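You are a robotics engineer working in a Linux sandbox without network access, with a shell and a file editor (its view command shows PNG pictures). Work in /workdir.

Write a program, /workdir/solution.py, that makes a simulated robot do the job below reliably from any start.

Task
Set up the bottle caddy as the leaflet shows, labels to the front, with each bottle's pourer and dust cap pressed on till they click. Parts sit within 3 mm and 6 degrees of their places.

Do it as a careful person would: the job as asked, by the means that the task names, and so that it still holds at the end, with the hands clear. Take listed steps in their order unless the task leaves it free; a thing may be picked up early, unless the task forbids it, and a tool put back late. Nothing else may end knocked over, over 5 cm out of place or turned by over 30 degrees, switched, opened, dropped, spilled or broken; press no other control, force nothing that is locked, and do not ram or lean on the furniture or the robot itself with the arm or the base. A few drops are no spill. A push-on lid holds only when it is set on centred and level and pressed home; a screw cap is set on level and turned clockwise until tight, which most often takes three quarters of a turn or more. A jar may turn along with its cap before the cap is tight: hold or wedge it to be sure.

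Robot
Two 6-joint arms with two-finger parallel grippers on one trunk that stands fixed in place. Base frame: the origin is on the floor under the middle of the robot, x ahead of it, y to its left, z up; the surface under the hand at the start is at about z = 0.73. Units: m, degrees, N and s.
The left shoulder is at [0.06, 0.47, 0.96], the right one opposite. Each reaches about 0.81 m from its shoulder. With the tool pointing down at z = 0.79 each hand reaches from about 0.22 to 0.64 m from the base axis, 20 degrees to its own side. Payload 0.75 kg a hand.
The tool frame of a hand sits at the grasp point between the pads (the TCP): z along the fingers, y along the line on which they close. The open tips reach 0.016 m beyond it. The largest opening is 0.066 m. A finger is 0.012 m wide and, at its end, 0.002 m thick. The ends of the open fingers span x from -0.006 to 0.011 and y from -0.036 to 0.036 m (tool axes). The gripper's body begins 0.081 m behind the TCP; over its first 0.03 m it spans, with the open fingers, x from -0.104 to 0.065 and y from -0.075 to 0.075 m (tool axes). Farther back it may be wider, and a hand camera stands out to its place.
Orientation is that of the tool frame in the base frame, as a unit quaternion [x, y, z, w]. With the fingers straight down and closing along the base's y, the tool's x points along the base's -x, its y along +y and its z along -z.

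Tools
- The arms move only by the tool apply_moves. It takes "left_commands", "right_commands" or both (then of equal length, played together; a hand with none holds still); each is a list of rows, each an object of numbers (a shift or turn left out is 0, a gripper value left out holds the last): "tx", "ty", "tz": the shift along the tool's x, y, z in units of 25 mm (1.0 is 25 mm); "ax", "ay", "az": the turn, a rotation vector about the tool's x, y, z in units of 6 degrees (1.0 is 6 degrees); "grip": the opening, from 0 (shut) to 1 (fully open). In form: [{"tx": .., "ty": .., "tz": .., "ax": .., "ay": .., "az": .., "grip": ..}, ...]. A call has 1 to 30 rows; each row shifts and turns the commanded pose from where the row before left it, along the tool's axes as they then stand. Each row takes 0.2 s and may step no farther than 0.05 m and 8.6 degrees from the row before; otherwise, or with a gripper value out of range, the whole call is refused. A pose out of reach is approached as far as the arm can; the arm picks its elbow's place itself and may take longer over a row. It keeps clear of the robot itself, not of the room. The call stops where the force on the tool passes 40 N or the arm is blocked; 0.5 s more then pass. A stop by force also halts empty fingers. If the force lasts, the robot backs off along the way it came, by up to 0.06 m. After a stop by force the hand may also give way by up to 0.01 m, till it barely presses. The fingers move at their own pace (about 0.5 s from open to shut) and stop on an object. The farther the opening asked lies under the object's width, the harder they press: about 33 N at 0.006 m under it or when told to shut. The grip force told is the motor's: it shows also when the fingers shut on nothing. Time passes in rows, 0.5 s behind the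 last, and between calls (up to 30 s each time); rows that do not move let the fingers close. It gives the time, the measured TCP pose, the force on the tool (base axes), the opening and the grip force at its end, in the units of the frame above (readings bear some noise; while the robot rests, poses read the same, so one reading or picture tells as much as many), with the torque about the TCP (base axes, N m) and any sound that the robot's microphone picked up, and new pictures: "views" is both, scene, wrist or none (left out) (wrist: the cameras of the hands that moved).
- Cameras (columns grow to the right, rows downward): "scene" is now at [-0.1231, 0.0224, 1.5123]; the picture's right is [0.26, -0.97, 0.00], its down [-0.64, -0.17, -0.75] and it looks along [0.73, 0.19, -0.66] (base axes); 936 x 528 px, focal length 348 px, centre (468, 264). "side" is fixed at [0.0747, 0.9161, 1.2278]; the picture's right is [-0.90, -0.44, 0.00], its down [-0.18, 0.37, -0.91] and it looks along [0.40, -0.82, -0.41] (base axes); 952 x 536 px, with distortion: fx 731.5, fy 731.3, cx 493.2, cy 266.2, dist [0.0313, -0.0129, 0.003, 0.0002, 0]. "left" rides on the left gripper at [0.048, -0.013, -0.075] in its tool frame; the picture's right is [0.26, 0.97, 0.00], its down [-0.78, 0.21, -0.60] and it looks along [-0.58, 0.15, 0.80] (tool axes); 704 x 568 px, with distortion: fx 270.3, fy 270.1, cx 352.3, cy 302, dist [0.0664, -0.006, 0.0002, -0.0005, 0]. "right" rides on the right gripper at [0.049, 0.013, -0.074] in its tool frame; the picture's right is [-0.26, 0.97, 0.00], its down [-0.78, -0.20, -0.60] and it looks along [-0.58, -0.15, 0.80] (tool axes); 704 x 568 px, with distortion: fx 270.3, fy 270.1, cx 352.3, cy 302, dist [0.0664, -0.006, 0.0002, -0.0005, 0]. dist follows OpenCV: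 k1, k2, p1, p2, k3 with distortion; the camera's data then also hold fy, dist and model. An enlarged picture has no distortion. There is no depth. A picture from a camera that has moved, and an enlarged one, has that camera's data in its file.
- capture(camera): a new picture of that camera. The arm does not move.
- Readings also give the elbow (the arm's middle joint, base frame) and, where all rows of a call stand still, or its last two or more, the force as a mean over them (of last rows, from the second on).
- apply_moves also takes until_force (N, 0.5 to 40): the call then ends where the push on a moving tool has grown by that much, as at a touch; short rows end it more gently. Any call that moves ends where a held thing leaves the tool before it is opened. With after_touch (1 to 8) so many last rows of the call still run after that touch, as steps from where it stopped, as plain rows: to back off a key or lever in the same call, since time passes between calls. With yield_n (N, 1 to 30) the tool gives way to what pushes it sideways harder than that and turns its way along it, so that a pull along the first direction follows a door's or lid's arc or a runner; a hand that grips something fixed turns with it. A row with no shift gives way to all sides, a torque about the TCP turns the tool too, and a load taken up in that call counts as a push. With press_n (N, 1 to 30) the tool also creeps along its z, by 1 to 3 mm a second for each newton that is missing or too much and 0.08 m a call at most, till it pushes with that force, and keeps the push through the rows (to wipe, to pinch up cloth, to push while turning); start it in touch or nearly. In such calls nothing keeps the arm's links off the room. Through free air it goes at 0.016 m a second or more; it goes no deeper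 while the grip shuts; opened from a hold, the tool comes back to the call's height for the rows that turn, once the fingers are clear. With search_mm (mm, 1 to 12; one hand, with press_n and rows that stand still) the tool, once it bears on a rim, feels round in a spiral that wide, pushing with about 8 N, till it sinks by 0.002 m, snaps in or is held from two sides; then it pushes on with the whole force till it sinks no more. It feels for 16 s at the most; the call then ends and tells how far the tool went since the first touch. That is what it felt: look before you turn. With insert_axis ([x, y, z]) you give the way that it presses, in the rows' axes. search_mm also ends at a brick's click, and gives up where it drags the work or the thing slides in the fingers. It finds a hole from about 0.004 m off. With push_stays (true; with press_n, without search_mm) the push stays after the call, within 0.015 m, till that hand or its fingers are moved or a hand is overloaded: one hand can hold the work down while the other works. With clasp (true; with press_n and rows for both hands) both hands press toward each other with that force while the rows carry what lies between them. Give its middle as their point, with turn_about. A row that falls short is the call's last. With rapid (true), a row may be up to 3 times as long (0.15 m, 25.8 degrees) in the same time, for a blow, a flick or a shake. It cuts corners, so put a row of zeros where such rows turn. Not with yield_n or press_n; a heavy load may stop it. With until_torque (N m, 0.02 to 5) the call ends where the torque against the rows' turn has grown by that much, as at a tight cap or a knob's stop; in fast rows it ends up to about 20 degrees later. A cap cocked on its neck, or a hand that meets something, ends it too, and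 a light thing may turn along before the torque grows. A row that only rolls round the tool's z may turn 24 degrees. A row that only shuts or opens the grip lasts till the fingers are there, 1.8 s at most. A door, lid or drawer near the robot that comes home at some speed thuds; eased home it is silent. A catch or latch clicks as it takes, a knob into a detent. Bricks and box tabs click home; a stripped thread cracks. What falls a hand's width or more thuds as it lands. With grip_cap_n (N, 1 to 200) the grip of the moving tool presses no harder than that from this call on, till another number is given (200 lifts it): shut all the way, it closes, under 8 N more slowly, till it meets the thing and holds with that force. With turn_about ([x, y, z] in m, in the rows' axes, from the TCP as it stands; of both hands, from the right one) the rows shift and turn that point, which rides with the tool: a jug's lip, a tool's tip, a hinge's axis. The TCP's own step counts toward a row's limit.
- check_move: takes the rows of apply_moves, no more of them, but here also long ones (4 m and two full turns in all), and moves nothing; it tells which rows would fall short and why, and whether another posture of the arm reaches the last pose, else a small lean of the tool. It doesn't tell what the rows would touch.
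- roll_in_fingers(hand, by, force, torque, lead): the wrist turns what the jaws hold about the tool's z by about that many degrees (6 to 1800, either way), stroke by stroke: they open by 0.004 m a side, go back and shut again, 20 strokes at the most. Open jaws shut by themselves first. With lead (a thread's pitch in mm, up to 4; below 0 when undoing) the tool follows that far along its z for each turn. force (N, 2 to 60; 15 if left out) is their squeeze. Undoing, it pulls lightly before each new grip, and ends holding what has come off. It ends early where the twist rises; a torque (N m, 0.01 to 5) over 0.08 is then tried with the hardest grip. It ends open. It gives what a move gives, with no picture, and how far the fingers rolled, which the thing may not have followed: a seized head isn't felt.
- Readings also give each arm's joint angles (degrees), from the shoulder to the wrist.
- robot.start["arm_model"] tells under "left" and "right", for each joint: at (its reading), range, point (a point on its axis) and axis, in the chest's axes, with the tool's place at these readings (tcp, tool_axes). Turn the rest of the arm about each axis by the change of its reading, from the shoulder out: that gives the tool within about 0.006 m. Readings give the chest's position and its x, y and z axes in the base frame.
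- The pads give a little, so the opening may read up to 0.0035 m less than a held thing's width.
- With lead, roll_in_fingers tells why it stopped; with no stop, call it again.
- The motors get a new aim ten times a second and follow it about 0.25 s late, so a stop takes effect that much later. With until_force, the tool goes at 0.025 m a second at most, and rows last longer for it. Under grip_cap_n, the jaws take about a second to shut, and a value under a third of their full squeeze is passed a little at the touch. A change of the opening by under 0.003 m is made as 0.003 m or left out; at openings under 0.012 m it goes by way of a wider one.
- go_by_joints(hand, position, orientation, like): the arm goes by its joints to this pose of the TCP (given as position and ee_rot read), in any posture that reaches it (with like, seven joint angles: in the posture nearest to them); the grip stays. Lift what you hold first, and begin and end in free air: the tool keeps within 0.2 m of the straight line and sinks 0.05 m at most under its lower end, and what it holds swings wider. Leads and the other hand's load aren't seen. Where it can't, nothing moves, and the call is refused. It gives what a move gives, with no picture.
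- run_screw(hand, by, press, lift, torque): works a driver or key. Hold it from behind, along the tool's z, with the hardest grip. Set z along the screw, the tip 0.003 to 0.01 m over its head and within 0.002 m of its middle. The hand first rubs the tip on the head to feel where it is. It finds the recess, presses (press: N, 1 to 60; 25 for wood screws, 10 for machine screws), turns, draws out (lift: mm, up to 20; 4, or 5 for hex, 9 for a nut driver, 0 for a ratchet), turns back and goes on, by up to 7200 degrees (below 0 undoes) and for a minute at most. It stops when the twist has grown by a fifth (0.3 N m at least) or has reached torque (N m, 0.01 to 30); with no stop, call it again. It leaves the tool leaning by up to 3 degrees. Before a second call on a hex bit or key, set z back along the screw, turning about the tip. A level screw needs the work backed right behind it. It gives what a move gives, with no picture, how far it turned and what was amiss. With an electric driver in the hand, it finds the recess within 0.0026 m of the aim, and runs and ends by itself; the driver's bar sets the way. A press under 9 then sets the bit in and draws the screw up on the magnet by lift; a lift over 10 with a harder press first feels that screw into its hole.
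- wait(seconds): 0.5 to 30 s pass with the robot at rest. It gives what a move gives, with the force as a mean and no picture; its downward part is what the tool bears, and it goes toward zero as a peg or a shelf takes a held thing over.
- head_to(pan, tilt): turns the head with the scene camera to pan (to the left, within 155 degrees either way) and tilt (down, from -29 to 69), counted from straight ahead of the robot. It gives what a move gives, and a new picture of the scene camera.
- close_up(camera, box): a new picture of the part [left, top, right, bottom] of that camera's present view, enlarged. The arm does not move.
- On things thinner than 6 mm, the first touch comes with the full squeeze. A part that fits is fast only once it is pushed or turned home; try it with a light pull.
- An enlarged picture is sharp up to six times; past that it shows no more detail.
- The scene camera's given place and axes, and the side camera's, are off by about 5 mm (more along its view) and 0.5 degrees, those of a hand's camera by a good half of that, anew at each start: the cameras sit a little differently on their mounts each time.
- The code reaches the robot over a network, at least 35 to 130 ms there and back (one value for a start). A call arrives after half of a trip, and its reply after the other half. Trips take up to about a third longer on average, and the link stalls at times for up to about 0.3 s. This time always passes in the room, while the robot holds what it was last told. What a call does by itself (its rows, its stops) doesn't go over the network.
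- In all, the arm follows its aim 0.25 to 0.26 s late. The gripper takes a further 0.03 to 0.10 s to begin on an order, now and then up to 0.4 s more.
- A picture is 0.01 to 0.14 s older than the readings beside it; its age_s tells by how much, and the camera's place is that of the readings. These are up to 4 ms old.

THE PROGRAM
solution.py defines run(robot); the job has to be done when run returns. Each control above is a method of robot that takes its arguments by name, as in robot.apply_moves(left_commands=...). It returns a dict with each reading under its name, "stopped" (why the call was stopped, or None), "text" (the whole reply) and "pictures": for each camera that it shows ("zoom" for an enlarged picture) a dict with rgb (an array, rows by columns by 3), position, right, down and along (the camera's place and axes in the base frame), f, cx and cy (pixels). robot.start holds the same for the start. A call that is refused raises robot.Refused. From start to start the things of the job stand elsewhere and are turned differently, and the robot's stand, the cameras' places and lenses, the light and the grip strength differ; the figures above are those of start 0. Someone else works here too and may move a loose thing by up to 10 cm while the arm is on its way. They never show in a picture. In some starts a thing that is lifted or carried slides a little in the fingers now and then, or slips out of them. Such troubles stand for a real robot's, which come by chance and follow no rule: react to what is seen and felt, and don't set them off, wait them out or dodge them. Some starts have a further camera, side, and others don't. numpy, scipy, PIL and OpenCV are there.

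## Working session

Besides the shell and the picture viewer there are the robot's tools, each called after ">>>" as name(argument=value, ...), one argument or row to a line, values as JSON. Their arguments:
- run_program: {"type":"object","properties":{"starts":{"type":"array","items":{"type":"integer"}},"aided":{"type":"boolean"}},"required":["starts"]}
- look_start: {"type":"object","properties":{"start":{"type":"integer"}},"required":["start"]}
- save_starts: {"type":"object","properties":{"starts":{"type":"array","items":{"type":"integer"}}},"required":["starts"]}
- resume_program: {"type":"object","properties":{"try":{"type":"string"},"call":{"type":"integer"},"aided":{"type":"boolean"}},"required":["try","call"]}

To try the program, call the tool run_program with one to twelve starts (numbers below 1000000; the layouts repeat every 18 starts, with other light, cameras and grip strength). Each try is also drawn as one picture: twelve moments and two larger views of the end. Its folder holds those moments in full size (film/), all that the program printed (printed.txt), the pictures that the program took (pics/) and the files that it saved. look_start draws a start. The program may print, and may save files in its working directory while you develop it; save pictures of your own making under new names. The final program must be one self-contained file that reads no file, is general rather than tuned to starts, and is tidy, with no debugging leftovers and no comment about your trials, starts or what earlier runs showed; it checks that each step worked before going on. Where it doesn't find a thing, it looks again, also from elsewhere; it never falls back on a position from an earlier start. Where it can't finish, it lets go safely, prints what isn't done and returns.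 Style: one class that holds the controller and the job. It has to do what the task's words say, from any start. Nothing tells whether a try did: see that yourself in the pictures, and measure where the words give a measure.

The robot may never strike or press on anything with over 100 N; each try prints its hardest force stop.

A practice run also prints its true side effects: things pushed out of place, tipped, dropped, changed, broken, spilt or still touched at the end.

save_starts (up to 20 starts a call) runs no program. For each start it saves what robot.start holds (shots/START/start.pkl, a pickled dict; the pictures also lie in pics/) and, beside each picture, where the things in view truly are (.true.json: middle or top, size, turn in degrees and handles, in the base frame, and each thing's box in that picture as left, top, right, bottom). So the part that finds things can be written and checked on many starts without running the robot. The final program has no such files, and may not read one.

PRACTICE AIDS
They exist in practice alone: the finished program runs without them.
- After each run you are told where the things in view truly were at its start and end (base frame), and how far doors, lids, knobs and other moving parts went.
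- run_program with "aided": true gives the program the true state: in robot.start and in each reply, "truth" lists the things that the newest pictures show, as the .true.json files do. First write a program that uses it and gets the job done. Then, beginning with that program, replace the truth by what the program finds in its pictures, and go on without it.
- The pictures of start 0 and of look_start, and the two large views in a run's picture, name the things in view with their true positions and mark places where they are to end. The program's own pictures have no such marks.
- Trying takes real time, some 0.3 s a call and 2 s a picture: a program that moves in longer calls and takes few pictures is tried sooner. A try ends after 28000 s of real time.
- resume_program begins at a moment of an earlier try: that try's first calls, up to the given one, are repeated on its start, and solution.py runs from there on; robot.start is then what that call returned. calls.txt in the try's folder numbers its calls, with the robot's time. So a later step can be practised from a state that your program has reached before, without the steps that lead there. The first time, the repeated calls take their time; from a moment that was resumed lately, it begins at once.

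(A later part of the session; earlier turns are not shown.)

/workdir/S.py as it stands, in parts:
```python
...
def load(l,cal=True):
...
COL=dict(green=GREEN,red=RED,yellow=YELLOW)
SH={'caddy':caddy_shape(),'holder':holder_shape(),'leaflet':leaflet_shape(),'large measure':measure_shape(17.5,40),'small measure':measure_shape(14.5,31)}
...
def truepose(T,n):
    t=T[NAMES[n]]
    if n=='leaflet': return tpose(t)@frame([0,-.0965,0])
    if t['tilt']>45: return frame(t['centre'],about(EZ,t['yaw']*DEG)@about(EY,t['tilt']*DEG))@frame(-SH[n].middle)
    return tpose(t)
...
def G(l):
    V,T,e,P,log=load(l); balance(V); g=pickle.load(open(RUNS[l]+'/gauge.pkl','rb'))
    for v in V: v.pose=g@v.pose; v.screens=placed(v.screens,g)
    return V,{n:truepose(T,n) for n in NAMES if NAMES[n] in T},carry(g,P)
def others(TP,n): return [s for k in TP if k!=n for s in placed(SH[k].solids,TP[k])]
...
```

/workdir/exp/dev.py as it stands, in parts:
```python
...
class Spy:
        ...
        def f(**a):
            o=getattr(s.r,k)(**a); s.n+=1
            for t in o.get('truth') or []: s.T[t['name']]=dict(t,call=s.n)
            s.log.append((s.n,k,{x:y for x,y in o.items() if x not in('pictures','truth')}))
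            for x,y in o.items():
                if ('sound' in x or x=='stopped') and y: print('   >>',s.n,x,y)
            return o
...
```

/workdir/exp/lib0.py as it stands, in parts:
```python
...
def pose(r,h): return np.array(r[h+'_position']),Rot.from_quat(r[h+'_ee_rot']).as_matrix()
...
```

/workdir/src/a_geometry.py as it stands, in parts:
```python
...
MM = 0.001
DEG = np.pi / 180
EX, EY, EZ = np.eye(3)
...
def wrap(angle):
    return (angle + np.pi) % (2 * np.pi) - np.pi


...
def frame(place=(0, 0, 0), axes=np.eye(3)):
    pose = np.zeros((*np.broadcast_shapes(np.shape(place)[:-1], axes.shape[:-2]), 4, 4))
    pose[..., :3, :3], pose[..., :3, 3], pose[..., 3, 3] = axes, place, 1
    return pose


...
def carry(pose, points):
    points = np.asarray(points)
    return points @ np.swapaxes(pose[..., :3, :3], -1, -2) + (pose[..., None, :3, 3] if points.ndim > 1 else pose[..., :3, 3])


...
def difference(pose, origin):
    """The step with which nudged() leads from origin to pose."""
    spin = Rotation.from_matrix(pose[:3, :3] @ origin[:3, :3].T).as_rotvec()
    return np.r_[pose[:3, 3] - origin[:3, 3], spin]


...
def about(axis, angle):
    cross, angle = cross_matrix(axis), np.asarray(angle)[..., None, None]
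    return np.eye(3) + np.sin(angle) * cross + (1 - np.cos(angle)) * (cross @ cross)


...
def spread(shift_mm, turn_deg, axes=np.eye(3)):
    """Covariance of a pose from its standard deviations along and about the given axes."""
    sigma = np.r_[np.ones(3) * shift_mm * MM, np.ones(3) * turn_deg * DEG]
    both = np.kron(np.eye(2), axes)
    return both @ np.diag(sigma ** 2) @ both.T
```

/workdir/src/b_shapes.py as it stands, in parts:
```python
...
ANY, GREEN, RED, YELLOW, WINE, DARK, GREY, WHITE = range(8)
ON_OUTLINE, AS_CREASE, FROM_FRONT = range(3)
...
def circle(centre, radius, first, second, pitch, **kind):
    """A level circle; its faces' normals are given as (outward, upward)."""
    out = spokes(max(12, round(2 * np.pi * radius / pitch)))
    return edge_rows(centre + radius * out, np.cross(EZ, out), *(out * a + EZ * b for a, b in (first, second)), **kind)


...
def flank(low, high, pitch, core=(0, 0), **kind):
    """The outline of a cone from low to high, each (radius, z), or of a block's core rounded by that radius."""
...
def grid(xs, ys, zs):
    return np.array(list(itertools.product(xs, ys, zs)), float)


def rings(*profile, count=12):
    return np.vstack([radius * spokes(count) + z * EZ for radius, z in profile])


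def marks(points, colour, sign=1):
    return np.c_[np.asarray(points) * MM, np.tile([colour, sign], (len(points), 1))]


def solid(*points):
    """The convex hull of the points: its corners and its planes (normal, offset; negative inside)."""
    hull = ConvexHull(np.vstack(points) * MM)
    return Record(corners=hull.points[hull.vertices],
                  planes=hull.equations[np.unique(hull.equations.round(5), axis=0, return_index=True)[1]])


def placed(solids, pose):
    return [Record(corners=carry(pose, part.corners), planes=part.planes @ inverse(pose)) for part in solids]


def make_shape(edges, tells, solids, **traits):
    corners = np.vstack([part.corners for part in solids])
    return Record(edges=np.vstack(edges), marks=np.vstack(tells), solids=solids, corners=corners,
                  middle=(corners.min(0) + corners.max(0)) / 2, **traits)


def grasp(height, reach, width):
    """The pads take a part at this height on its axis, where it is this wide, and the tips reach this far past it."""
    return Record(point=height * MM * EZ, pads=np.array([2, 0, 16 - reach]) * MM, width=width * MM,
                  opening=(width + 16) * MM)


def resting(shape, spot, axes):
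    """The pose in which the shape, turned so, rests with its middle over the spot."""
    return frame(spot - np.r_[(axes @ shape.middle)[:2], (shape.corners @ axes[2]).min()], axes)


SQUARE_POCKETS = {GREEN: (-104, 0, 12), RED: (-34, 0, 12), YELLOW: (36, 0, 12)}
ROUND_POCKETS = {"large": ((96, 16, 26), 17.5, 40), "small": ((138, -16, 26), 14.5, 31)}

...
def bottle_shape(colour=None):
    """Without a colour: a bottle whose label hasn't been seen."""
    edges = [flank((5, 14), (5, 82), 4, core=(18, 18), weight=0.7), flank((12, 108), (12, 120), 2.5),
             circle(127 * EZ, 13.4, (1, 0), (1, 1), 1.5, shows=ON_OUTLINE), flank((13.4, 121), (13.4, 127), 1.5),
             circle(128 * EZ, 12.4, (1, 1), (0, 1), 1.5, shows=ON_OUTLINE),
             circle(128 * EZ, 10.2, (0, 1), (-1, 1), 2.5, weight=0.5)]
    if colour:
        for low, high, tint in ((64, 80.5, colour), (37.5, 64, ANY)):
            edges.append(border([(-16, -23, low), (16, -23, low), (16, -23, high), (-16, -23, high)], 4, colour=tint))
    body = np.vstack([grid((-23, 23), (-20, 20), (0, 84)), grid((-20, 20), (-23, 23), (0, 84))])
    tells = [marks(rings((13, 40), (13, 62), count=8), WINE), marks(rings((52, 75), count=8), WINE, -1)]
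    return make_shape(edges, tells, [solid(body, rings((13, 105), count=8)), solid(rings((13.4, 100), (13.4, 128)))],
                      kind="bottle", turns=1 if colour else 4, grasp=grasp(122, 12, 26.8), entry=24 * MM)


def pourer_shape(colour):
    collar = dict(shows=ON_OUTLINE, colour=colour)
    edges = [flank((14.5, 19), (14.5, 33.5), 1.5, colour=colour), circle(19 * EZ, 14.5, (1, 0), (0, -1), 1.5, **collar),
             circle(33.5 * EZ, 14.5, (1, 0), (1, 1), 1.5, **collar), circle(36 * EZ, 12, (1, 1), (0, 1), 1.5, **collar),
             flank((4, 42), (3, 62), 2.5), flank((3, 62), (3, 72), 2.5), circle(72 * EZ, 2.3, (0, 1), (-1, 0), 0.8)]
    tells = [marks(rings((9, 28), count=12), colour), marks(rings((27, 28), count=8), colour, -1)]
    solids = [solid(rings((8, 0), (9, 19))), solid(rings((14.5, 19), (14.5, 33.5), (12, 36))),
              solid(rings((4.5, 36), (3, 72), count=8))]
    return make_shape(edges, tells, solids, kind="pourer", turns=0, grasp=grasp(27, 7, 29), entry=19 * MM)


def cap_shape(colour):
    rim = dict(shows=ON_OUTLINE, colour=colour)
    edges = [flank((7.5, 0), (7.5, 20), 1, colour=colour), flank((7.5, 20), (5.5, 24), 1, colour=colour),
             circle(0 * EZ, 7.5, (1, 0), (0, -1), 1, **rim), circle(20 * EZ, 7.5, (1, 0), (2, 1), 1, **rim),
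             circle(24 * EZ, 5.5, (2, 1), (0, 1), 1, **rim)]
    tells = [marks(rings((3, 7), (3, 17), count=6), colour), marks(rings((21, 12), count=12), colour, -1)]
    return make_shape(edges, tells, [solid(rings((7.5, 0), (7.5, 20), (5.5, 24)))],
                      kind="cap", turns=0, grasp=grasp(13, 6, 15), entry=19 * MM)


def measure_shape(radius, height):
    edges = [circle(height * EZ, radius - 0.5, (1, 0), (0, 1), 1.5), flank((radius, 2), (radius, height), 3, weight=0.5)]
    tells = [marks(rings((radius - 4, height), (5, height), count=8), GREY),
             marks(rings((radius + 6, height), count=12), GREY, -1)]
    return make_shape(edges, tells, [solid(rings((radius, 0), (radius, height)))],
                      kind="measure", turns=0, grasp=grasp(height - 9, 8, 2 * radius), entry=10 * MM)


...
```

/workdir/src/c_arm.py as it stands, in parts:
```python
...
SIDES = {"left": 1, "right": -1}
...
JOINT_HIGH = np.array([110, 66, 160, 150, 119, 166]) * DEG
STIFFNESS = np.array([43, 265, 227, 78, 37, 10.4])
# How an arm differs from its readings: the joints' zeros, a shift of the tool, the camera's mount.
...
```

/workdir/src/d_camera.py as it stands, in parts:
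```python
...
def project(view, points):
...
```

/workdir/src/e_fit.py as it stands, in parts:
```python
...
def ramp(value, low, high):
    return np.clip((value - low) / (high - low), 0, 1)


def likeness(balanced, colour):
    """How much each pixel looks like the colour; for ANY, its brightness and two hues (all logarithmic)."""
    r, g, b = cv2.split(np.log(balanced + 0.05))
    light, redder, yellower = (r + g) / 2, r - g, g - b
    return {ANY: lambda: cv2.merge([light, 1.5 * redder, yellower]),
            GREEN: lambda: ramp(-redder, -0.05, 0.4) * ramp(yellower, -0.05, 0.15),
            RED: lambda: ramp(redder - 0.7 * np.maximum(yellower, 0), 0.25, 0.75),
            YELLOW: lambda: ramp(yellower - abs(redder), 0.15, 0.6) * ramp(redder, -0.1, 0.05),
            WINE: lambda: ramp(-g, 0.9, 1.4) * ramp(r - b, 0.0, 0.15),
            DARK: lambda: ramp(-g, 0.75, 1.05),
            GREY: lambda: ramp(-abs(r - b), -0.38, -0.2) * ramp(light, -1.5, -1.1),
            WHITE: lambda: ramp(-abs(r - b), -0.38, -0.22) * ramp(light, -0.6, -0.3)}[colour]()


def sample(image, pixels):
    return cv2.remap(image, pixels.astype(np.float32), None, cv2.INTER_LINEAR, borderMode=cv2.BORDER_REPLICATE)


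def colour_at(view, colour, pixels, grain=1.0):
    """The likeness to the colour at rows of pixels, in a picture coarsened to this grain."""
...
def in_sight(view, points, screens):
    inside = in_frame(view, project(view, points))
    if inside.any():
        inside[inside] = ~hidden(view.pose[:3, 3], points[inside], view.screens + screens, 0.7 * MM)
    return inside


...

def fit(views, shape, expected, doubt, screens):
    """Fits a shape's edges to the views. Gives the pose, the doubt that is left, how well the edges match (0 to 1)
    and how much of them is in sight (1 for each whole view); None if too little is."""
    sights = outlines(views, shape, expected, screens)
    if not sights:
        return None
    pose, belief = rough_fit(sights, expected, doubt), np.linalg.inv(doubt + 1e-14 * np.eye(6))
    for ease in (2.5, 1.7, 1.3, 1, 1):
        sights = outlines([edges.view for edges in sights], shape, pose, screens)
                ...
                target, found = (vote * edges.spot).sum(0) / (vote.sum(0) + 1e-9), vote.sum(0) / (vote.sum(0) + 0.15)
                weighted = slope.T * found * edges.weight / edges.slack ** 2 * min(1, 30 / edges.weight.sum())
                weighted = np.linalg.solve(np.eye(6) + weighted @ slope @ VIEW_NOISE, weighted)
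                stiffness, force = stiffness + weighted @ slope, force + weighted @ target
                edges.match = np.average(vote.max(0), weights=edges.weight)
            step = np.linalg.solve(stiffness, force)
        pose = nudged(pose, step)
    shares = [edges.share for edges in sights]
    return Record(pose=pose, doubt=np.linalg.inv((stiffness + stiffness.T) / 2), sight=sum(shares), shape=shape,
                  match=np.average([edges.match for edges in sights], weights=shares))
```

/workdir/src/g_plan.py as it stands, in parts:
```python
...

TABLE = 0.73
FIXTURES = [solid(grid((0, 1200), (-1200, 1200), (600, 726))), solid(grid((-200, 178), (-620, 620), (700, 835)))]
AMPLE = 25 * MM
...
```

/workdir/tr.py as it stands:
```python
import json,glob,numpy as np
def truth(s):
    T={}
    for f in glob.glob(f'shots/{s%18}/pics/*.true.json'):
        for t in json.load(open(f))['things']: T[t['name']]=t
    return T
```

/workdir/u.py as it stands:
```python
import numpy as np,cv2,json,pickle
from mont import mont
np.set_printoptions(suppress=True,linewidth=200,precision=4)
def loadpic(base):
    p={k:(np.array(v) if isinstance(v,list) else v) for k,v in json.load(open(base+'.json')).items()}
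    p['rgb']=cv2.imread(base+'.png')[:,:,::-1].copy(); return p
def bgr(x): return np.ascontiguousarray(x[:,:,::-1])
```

```bash
cd /workdir && ./py - <<'EOF'
p='/workdir/src/b_shapes.py'; s=open(p).read()
a=s.index("def pourer_shape"); b=s.index("def cap_shape")
s=s[:a]+'''def pourer_shape(colour):
    collar = dict(shows=ON_OUTLINE, colour=colour)
    edges = [flank((14.5, 21.5), (14.5, 32), 1.5, colour=colour), circle(20 * EZ, 13, (1, -1), (0, -1), 1.5, **collar),
             circle(21.5 * EZ, 14.5, (1, 0), (1, -1), 1.5, **collar), circle(32 * EZ, 14.5, (1, 0), (6, 5), 1.5, **collar),
             circle(35 * EZ, 12, (6, 5), (0, 1), 1.5, **collar), circle(4 * EZ, 8.5, (1, 1), (1, -1), 2, shows=ON_OUTLINE),
             flank((4.2, 42), (3, 62), 3), flank((3, 62), (3, 72), 3), circle(72 * EZ, 2.3, (0, 1), (-1, 0), 0.8)]
    tells = [marks(rings((9, 28), count=12), colour), marks(rings((27, 28), count=8), colour, -1)]
    solids = [solid(rings((6, 0), (8.5, 4), (8.5, 20))), solid(rings((13, 20), (14.5, 21.5), (14.5, 32), (12, 35))),
              solid(rings((5, 35), (3, 72), count=8))]
    return make_shape(edges, tells, solids, kind="pourer", turns=0, grasp=grasp(27, 6, 29), entry=20 * MM)


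'''+s[b:]
s=s.replace("(-104, 0, 12), RED: (-34, 0, 12), YELLOW: (36, 0, 12)","(-104, 0, 10), RED: (-34, 0, 10), YELLOW: (36, 0, 10)").replace("(96, 16, 26)","(96, 16, 24)").replace("(138, -16, 26)","(138, -16, 24)")
s=s.replace("grasp=grasp(122, 12, 26.8), entry=24 * MM","grasp=grasp(122, 14, 26.8), entry=26 * MM").replace("grasp(13, 6, 15), entry=19 * MM","grasp(13, 6, 15), entry=15 * MM").replace("entry=10 * MM","entry=12 * MM")
open(p,'w').write(s)
p='/workdir/src/c_arm.py'; s=open(p).read()
s=s.replace("[43, 265, 227, 78, 37, 10.4]","[140, 240, 300, 78, 90, 20]")
open(p,'w').write(s)
EOF
cat > src/f_find.py <<'EOF'


# ---------------------------------------------------------------- finding things

TABLE = 0.73
CELL = 4 * MM
AREA = np.stack(np.meshgrid(np.arange(0.19, 0.92, CELL), np.arange(-0.56, 0.66, CELL), [TABLE], indexing="ij"), -1)[:, :, 0]


def resting(shape, spot, axes):
    """The pose in which the shape, turned so, rests with its middle over the spot."""
    return frame(spot - np.r_[(axes @ shape.middle)[:2], (shape.corners @ axes[2]).min()], axes)


def stances(shape):
    """The turns in which a thing may be met: a list for standing, and one for each way of having fallen."""
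    def around(count, span=2 * np.pi):
        return about(EZ, np.arange(count) * span / count)

    standing = {"leaflet": around(16, 48 * DEG) @ about(EZ, -114 * DEG), "caddy": around(45, np.pi),
                "holder": around(30, np.pi)}
    fallen = [around(12) @ about(EY, np.pi / 2)] * (shape.kind not in standing)
    inverted = [about(EY, [np.pi])] * (shape.kind in ("cap", "measure"))
    return [standing.get(shape.kind, around(1)), *fallen, *inverted]


def unexplained(view, solids):
    """A mask of the pixels that show neither the robot nor one of the solids."""
    mask = np.ones(view.rgb.shape[:2], np.uint8)
    for part in view.screens + solids:
        points = ((part.corners[:, None] + part.corners[::2]) / 2).reshape(-1, 3)
        points = np.vstack([part.corners, points])
        points = points[(points - view.pose[:3, 3]) @ view.pose[:3, 2] > 5 * MM]
        if len(points) > 2:
            cv2.fillConvexPoly(mask, cv2.convexHull(project(view, points).round().astype(np.int32)), 0)
    return cv2.erode(mask, np.ones((5, 5)), borderValue=0)


def colour_maps(views, solids):
    """Gives a function of colour and level (in cells over the table): a map of how well the views agree on it."""
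    masks = [unexplained(view, solids) for view in views]

    @functools.cache
    def image(index, colour):
        view = views[index]
        return (255 * likeness(cv2.blur(view.rgb, (3, 3)) / view.white.astype(np.float32), colour)).astype(np.uint8)

    @functools.cache
    def colour_map(colour, level):
        total, count = np.zeros((2, *AREA.shape[:2]), np.float32)
        for index, view in enumerate(views):
            pixels = project(view, AREA + level * CELL * EZ)
            weight = sample(masks[index], pixels) * (1 if view.camera in SIDES else 2)
            total, count = total + weight * (sample(image(index, colour), pixels) / 255), count + weight
        return np.float32([total / (count + 0.3), count / (count + 0.3)])

    return colour_map


def support(shape, pose, colour_map):
    """A map of how well the shape's marks fit when it is put, from this pose near the origin, on each cell."""
    sums = {1: 0, -1: 0}
    for (*cell, level), (colour, sign) in zip(np.rint(carry(pose, shape.marks[:, :3]) / CELL).astype(int), shape.marks[:, 3:]):
        sums[sign] += np.roll(colour_map(int(colour), level), np.negative(cell), (1, 2)) / (shape.marks[:, 4] == sign).sum()
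    return sums[1][0] / np.maximum(sums[1][1], 0.6) - 0.8 * sums[-1][0] / np.maximum(sums[-1][1], 0.5)


def likely_spots(shape, turns, colour_map, height=0.0, count=3):
    """The best places for the shape in one of the turns: (support, spot, turn)."""
    maps = np.array([support(shape, resting(shape, height * EZ, axes), colour_map) for axes in turns])
    best = maps.max(0)
    for _ in range(count):
        cell = np.unravel_index(cv2.blur(best, (3, 3)).argmax(), best.shape)
        yield best[cell], AREA[cell] + height * EZ, turns[maps[:, *cell].argmax()]
        best[np.linalg.norm(AREA - AREA[cell], axis=2) < 30 * MM] = -1
EOF
./py - <<'EOF'
p='/workdir/src/b_shapes.py'; s=open(p).read()
a=s.index("def resting"); b=s.index("SQUARE_POCKETS = ")
open(p,'w').write(s[:a]+s[b:])
p='/workdir/src/g_plan.py'; s=open(p).read()
open(p,'w').write(s.replace("TABLE = 0.73\n",""))
EOF
cat > exp/f1.py <<'EOF'
from S import *
import sys,time
ORDER=['leaflet','caddy','holder']+[c+' '+k for k in('pourer','bottle') for c in('red','yellow','green')]+['large measure','small measure']+[c+' cap' for c in COL]
out=[]
for l in range(int(sys.argv[1]),18,2):
    V,TP,P=G(l)
    for mode,vs in enumerate([V[:3],V[:3]+V[15:20]+V[32:]]):
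        t=time.time(); known=[]
        for i,n in enumerate(ORDER):
            cm=colour_maps(vs,known); sh=SH[n]
            c=list(likely_spots(sh,stances(sh)[0],cm,.008*(sh.kind=='pourer'),5))
            same=[m for m in ORDER[i:] if m==n or SH[m].kind==sh.kind and sh.kind in('bottle','measure')]
            d=np.array([[np.hypot(*(sp-carry(TP[m],sh.middle))[:2])/MM for m in same] for s,sp,ax in c]); k=d[:,0].argmin()
            out.append((l,mode,i,k,d[k,0],c[k][0],max([x[0] for x,dd in zip(c,d) if dd.min()>20],default=0)))
            known+=placed(sh.solids,TP[n])
        if l<2: print(mode,time.time()-t)
pickle.dump(out,open(f'v/f1_{sys.argv[1]}.pkl','wb'))
EOF
cat > exp/f1s.py <<'EOF'
from S import *
ORDER=['leaflet','caddy','holder']+[c+' '+k for k in('pourer','bottle') for c in('red','yellow','green')]+['large measure','small measure']+[c+' cap' for c in COL]
O=np.array(sorted(sum([pickle.load(open(f'v/f1_{k}.pkl','rb')) for k in(0,1)],[])))
for i,n in enumerate(ORDER):
  for m in(0,1):
    o=O[(O[:,1]==m)&(O[:,2]==i)]; g=o[:,4]<20
    print(f'{n:14s}',m,'err %.0f/%.0f true %.2f/%.2f false %.2f/%.2f'%(o[g,4].mean(),o[g,4].max(),o[g,5].min(),o[g,5].mean(),o[:,6].mean(),o[:,6].max()),'missed',o[~g,0].astype(int),'beaten',o[g&(o[:,6]>o[:,5]),0].astype(int))
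EOF
(./py exp/f1.py 0 & ./py exp/f1.py 1; wait); ./py exp/f1s.py
```

```text
0 1.466686487197876
1 3.679908275604248
0 1.4924383163452148
1 3.728379249572754
leaflet        0 err 9/13 true 0.59/0.65 false 0.47/0.54 missed [] beaten []
leaflet        1 err 9/12 true 0.81/0.89 false 0.52/0.57 missed [] beaten []
caddy          0 err 15/17 true 0.65/0.83 false 0.71/0.82 missed [] beaten [ 1 15 17]
caddy          1 err 13/14 true 0.68/0.68 false 0.73/0.86 missed [ 0  1  2  3  4  5  6  7  8  9 10 12 13 15 16 17] beaten [11]
holder         0 err 3/6 true 0.64/0.85 false 0.68/0.82 missed [] beaten [ 8  9 13 17]
holder         1 err 4/8 true 0.62/0.79 false 0.62/0.69 missed [] beaten []/workdir/exp/f1s.py:7: RuntimeWarning: Mean of empty slice.
  print(f'{n:14s}',m,'err %.0f/%.0f true %.2f/%.2f false %.2f/%.2f'%(o[g,4].mean(),o[g,4].max(),o[g,5].min(),o[g,5].mean(),o[:,6].mean(),o[:,6].max()),'missed',o[~g,0].astype(int),'beaten',o[g&(o[:,6]>o[:,5]),0].astype(int))
numpy/_core/_methods.py:144: RuntimeWarning: invalid value encountered in scalar divide
  ret = ret.dtype.type(ret / rcount)
Traceback (most recent call last):
  File "/workdir/exp/f1s.py", line 7, in <module>
    print(f'{n:14s}',m,'err %.0f/%.0f true %.2f/%.2f false %.2f/%.2f'%(o[g,4].mean(),o[g,4].max(),o[g,5].min(),o[g,5].mean(),o[:,6].mean(),o[:,6].max()),'missed',o[~g,0].astype(int),'beaten',o[g&(o[:,6]>o[:,5]),0].astype(int))
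                                                                                     ~~~~~~~~~~^^
ValueError: zero-size array to reduction operation maximum which has no identity
```

```bash
cd /workdir && cat > exp/f2.py <<'EOF'
from S import *
np.set_printoptions(precision=2)
A={}
for l in range(0,18,2):
    V,TP,P=G(l)
    for v in V[:3]+V[15:20]+V[32:]:
        im=np.log(cv2.blur(v.rgb,(3,3))/v.white.astype(np.float32)+.05)
        for n in list(TP)+['table']:
            if n=='table': p=grid(np.linspace(.25,.65,9),np.linspace(-.4,.42,17),[TABLE])
            else: m=SH[n].marks; p=carry(TP[n],m[m[:,4]>0,:3])
            p=p[in_sight(v,p,others(TP,n))]
            if len(p): r,g,b=sample(im,project(v,p)[None])[0].T; A.setdefault((n.replace('large ','').replace('small ',''),v.camera=='scene'),[]).append(np.c_[g,r-g,g-b])
for k in sorted(A):
    a=np.vstack(A[k]); print('%-14s'%k[0],'S' if k[1] else 'w',*[n+str(x) for n,x in zip((' g',' r-g',' g-b'),np.percentile(a,[10,50,90],axis=0).T)])
EOF
./py exp/f2.py
```

```text
caddy          w  g[-0.93 -0.69 -0.5 ]  r-g[0.16 0.21 0.27]  g-b[0.02 0.09 0.14]
caddy          S  g[-0.91 -0.76 -0.6 ]  r-g[0.13 0.18 0.25]  g-b[-0.    0.05  0.13]
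green bottle   w  g[-1.68 -1.31 -0.63]  r-g[0.04 0.24 0.39]  g-b[0.01 0.12 0.26]
green bottle   S  g[-1.84 -1.4  -0.46]  r-g[-0.38  0.26  0.38]  g-b[0.03 0.16 0.45]
green cap      w  g[-1.04 -0.55 -0.25]  r-g[-0.6  -0.53 -0.46]  g-b[0.27 0.38 0.53]
green cap      S  g[-1.05 -0.87 -0.35]  r-g[-0.62 -0.56 -0.51]  g-b[0.35 0.54 0.61]
green pourer   w  g[-0.65 -0.44 -0.29]  r-g[-0.62 -0.51 -0.17]  g-b[0.19 0.32 0.4 ]
green pourer   S  g[-0.85 -0.63 -0.34]  r-g[-0.65 -0.54 -0.04]  g-b[0.24 0.41 0.55]
holder         w  g[-0.21  0.19  0.41]  r-g[-0.04  0.    0.06]  g-b[-0.08 -0.02  0.05]
holder         S  g[0.08 0.31 0.42]  r-g[-0.09 -0.05 -0.01]  g-b[-0.1  -0.06  0.02]
leaflet        w  g[-0.61 -0.06  0.08]  r-g[0.04 0.06 0.14]  g-b[0.01 0.06 0.15]
leaflet        S  g[-0.71 -0.09 -0.03]  r-g[0.05 0.07 0.15]  g-b[0.04 0.09 0.18]
measure        w  g[-1.21 -0.7  -0.21]  r-g[-0.02  0.02  0.07]  g-b[-0.04  0.03  0.09]
measure        S  g[-0.79 -0.52 -0.25]  r-g[0.01 0.04 0.06]  g-b[0.03 0.06 0.09]
red bottle     w  g[-1.77 -1.41 -0.95]  r-g[0.3  0.54 1.02]  g-b[0.01 0.09 0.22]
red bottle     S  g[-2.14 -1.96 -1.29]  r-g[0.39 0.8  1.08]  g-b[-0.04  0.05  0.24]
red cap        w  g[-1.61 -1.05 -0.79]  r-g[0.9  1.   1.19]  g-b[-0.05  0.02  0.14]
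red cap        S  g[-1.79 -1.21 -0.79]  r-g[0.91 1.18 1.37]  g-b[-0.02  0.09  0.3 ]
red pourer     w  g[-1.38 -1.03 -0.79]  r-g[0.66 0.93 1.13]  g-b[-0.06 -0.    0.14]
red pourer     S  g[-1.62 -1.34 -0.87]  r-g[0.7  1.1  1.29]  g-b[-0.05  0.12  0.33]
table          w  g[-0.53 -0.3  -0.16]  r-g[0.18 0.21 0.25]  g-b[0.16 0.24 0.3 ]
table          S  g[-0.62 -0.37 -0.22]  r-g[0.17 0.21 0.26]  g-b[0.15 0.22 0.3 ]
yellow bottle  w  g[-1.65 -1.32 -0.6 ]  r-g[0.15 0.28 0.41]  g-b[0.01 0.11 0.28]
yellow bottle  S  g[-1.91 -1.28 -0.32]  r-g[0.13 0.32 0.48]  g-b[0.03 0.2  1.69]
yellow cap     w  g[-0.69 -0.27  0.06]  r-g[0.18 0.23 0.31]  g-b[0.85 1.1  1.4 ]
yellow cap     S  g[-0.69 -0.52 -0.01]  r-g[0.22 0.33 0.35]  g-b[0.92 1.49 1.69]
yellow pourer  w  g[-0.34 -0.13 -0.  ]  r-g[0.17 0.21 0.26]  g-b[0.58 0.97 1.18]
yellow pourer  S  g[-0.5  -0.22 -0.03]  r-g[0.19 0.27 0.32]  g-b[0.65 0.9  1.42]
```

```bash
cd /workdir && ./py - <<'EOF'
p='/workdir/src/e_fit.py'; s=open(p).read()
a=s.index("            GREEN: lambda"); b=s.index("def sample")
s=s[:a]+'''            GREEN: lambda: ramp(-redder, -0.05, 0.45) * ramp(yellower, -0.05, 0.15),
            RED: lambda: ramp(redder - 0.7 * np.maximum(yellower, 0), 0.2, 0.8),
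            YELLOW: lambda: ramp(yellower - abs(redder), 0.12, 0.6) * ramp(redder, -0.1, 0.05),
            WINE: lambda: ramp(-g, 0.8, 1.25) * ramp(redder, 0.03, 0.15),
            DARK: lambda: ramp(-g - 2 * yellower, 0.1, 0.4) * ramp(redder, 0.04, 0.12),
            GREY: lambda: ramp(-abs(r - b), -0.3, -0.16) * ramp(light, -1.7, -1.3),
            WHITE: lambda: ramp(-abs(r - b), -0.34, -0.2) * ramp(light, -0.6, -0.3)}[colour]()


'''+s[b:]
s=s.replace('''def fit(views''','''def colour_match(views, tells, pose, screens):
    """How well the marks that are in sight have their colours."""
    tells = tells[tells[:, 4] > 0]
    points, values = carry(pose, tells[:, :3]), [[0.5]]
    for view in views:
        seen = in_sight(view, points, screens)
        values += [colour_at(view, int(colour), project(view, points[seen & (tells[:, 3] == colour)])[None], 2)[0]
                   for colour in np.unique(tells[seen, 3])]
    return np.concatenate(values).mean()


def fit(views''')
s=s.replace('''sight=sum(shares), shape=shape,
                  match=np.average([edges.match for edges in sights], weights=shares))''','''sight=sum(shares),
                  match=np.average([edges.match for edges in sights], weights=shares),
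                  tint=colour_match([edges.view for edges in sights], shape.marks, pose, screens))''')
open(p,'w').write(s)
EOF
sed -i 's/return tpose(t)@frame(\[0,-.0965,0\])/return tpose(t)@frame([0,-.1,0])/' S.py
cat > exp/f1.py <<'EOF'
from S import *
import sys,time
ORDER=['leaflet','caddy','holder']+[c+' '+k for k in('pourer','bottle') for c in('red','yellow','green')]+['large measure','small measure']+[c+' cap' for c in COL]
out=[]; B=bottle_shape()
for l in range(int(sys.argv[1]),18,2):
    V,TP,P=G(l)
    for mode,vs in enumerate([V[:3],V[:3]+V[15:20]+V[32:]]):
        t=time.time(); known={}
        for i,n in enumerate(ORDER):
            sh=SH[n] if 'bottle' not in n else B
            cm=colour_maps(vs,sum([v for k,v in known.items() if not(k=='holder' and sh.kind in('pourer','cap'))],[])); scr=sum(known.values(),[])
            same=[m for m in ORDER[i:] if m==n or SH[m].kind==sh.kind=='bottle']
            for st in stances(sh)[:2 if sh.kind=='cap' else 1]:
              for s,sp,ax in likely_spots(sh,st,cm,.008*(sh.kind=='pourer'),3):
                if s<.15: continue
                yaws={'caddy':(0,180),'bottle':(0,30,60)}.get(sh.kind,(0,) if ax[2,2]>.5 else (0,180))
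                rs=[fit(vs,sh,resting(sh,sp,about(EZ,y*DEG)@ax),spread((6,6,.5),(.01,.01,3 if i<3 else 15)),scr) for y in yaws]; rs=sorted(filter(None,rs),key=lambda r:-r.match)
                if not rs: continue
                r=rs[0]; m=min(same,key=lambda m:np.linalg.norm(TP[m][:3,3]-r.pose[:3,3])); d=difference(r.pose,TP[m])
                ang=abs(wrap(d[5]*sh.turns))/sh.turns if sh.turns else np.arccos(np.clip(r.pose[:3,2]@TP[m][:3,2],-1,1))
                out.append((l,mode,i,m==n,np.linalg.norm(carry(r.pose,sh.middle)-carry(TP[m],sh.middle))/MM,ang/DEG,s,r.match,r.tint,r.sight,rs[-1].match))
            known[n]=placed(sh.solids,TP[n])
        if l<2: print(mode,time.time()-t)
pickle.dump(out,open(f'v/f1_{sys.argv[1]}.pkl','wb'))
EOF
cat > exp/f1s.py <<'EOF'
from S import *
ORDER=['leaflet','caddy','holder']+[c+' '+k for k in('pourer','bottle') for c in('red','yellow','green')]+['large measure','small measure']+[c+' cap' for c in COL]
O=np.array(sorted(sum([pickle.load(open(f'v/f1_{k}.pkl','rb')) for k in(0,1)],[])))
for i,n in enumerate(ORDER):
  for m in(0,1):
    o=O[(O[:,1]==m)&(O[:,2]==i)]; g=(o[:,4]<(15 if i==0 else 7))&(o[:,5]<15); t=o[g&(o[:,3]>0)]; f=np.vstack([o[~g],np.zeros(11)]); w=f[(f[:,7]*f[:,8]).argmax()]
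    print(f'{n:13s}',m,'err %.1f/%.1f ang %.0f/%.0f min sup %.2f match %.2f/%.2f tint %.2f'%(t[:,4].mean(),t[:,4].max(),t[:,5].mean(),t[:,5].max(),t[:,6].min(),t[:,7].min(),t[:,7].mean(),t[:,8].min()),'| false l%d %.0fmm %.0fd %.2f %.2f %.2f'%tuple(w[[0,4,5,6,7,8]]),'miss',sorted(set(range(18))-set(t[:,0])))
EOF
time (./py exp/f1.py 0 & ./py exp/f1.py 1; wait); ./py exp/f1s.py
```

```text
0 7.694981813430786
1 14.957234621047974
0 8.279053211212158
1 16.947804927825928
leaflet       0 err 3.0/14.6 ang 0/1 min sup 0.49 match 0.74/0.86 tint 0.74 | false l14 69mm 0d 0.50 0.70 0.80 miss []
leaflet       1 err 1.6/2.8 ang 0/1 min sup 0.47 match 0.72/0.83 tint 0.77 | false l16 109mm 0d 0.49 0.58 0.70 miss []
caddy         0 err 0.4/0.7 ang 0/1 min sup 0.81 match 0.75/0.78 tint 0.97 | false l17 1mm 180d 0.86 0.59 0.99 miss [17]
caddy         1 err 0.2/0.4 ang 0/1 min sup 0.78 match 0.56/0.61 tint 0.82 | false l5 33mm 180d 0.67 0.42 0.80 miss []
holder        0 err 1.1/2.4 ang 0/1 min sup 0.64 match 0.78/0.87 tint 0.75 | false l8 872mm 78d 0.64 0.62 0.93 miss []
holder        1 err 1.2/2.5 ang 0/1 min sup 0.61 match 0.68/0.82 tint 0.81 | false l1 19mm 0d 0.58 0.67 0.82 miss []
red pourer    0 err 1.4/2.4 ang 0/0 min sup 0.97 match 0.63/0.70 tint 0.88 | false l6 474mm 0d 0.80 0.33 0.98 miss []
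red pourer    1 err 1.3/2.3 ang 0/0 min sup 0.85 match 0.54/0.62 tint 0.88 | false l2 473mm 0d 0.57 0.25 0.71 miss []
yellow pourer 0 err 1.2/2.2 ang 0/0 min sup 0.88 match 0.38/0.56 tint 0.80 | false l13 724mm 0d 0.88 0.23 0.91 miss []
yellow pourer 1 err 1.3/2.6 ang 0/0 min sup 0.88 match 0.42/0.53 tint 0.85 | false l4 684mm 0d 0.62 0.25 0.52 miss []
green pourer  0 err 1.1/2.2 ang 0/0 min sup 0.92 match 0.58/0.69 tint 0.84 | false l0 527mm 0d 0.87 0.36 0.84 miss []
green pourer  1 err 1.2/1.8 ang 0/0 min sup 0.83 match 0.53/0.59 tint 0.84 | false l0 527mm 0d 0.68 0.24 0.84 miss []
red bottle    0 err 1.7/3.3 ang 7/14 min sup 0.78 match 0.61/0.68 tint 0.74 | false l1 2mm 23d 0.97 0.77 0.85 miss [1, 2, 5, 6, 8, 9, 11, 13]
red bottle    1 err 1.0/2.0 ang 7/14 min sup 0.72 match 0.52/0.58 tint 0.81 | false l1 2mm 16d 0.91 0.58 0.91 miss [1, 7, 13, 17]
yellow bottle 0 err 1.8/3.1 ang 6/11 min sup 0.63 match 0.60/0.67 tint 0.32 | false l10 3mm 16d 0.83 0.68 0.94 miss [1, 2, 3, 4, 6, 7, 8, 10, 11, 12, 13, 14, 16, 17]
yellow bottle 1 err 0.7/1.4 ang 7/14 min sup 0.66 match 0.54/0.58 tint 0.63 | false l14 1mm 26d 0.86 0.57 0.86 miss [0, 1, 4, 6, 8, 9, 12, 13, 14, 17]
green bottle  0 err 2.4/4.6 ang 7/11 min sup 0.66 match 0.66/0.68 tint 0.42 | false l8 10mm 25d 0.97 0.70 0.96 miss [1, 2, 6, 7, 8, 9, 10, 11, 12, 14, 16]
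green bottle  1 err 2.0/4.0 ang 11/14 min sup 0.62 match 0.54/0.57 tint 0.63 | false l12 301mm 16d 0.79 0.52 0.92 miss [0, 1, 2, 5, 7, 8, 10, 11, 12, 14, 16, 17]
large measure 0 err 1.3/3.5 ang 0/0 min sup 0.97 match 0.55/0.75 tint 0.97 | false l16 236mm 0d 0.68 0.73 0.96 miss [2]
large measure 1 err 1.1/3.0 ang 0/0 min sup 0.93 match 0.61/0.68 tint 0.89 | false l2 675mm 0d 0.80 0.33 0.97 miss []
small measure 0 err 1.4/2.5 ang 0/0 min sup 0.74 match 0.60/0.72 tint 0.97 | false l13 666mm 0d 0.78 0.48 0.93 miss []
small measure 1 err 1.1/2.7 ang 0/0 min sup 0.88 match 0.59/0.68 tint 0.92 | false l13 703mm 0d 0.58 0.43 0.83 miss []
green cap     0 err 2.1/4.9 ang 0/3 min sup 0.95 match 0.38/0.59 tint 0.78 | false l11 10mm 90d 1.00 0.81 0.98 miss [9]
green cap     1 err 1.5/2.9 ang 0/3 min sup 0.88 match 0.37/0.51 tint 0.88 | false l14 2mm 176d 0.91 0.57 0.99 miss [14]
red cap       0 err 1.6/3.2 ang 0/2 min sup 0.87 match 0.72/0.85 tint 0.96 | false l17 8mm 90d 0.93 0.96 0.96 miss [2, 12, 16]
red cap       1 err 1.7/3.6 ang 0/1 min sup 0.87 match 0.58/0.76 tint 0.97 | false l11 9mm 90d 0.80 0.59 0.75 miss [16]
yellow cap    0 err 1.5/2.4 ang 0/1 min sup 0.93 match 0.67/0.84 tint 0.95 | false l4 8mm 90d 0.97 0.97 0.98 miss [3, 12, 17]
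yellow cap    1 err 1.7/2.5 ang 0/0 min sup 0.85 match 0.67/0.78 tint 0.97 | false l3 3mm 174d 0.86 0.59 0.99 miss [3, 17]
real	3m26.941s
user	6m47.190s
sys	0m0.711s
```

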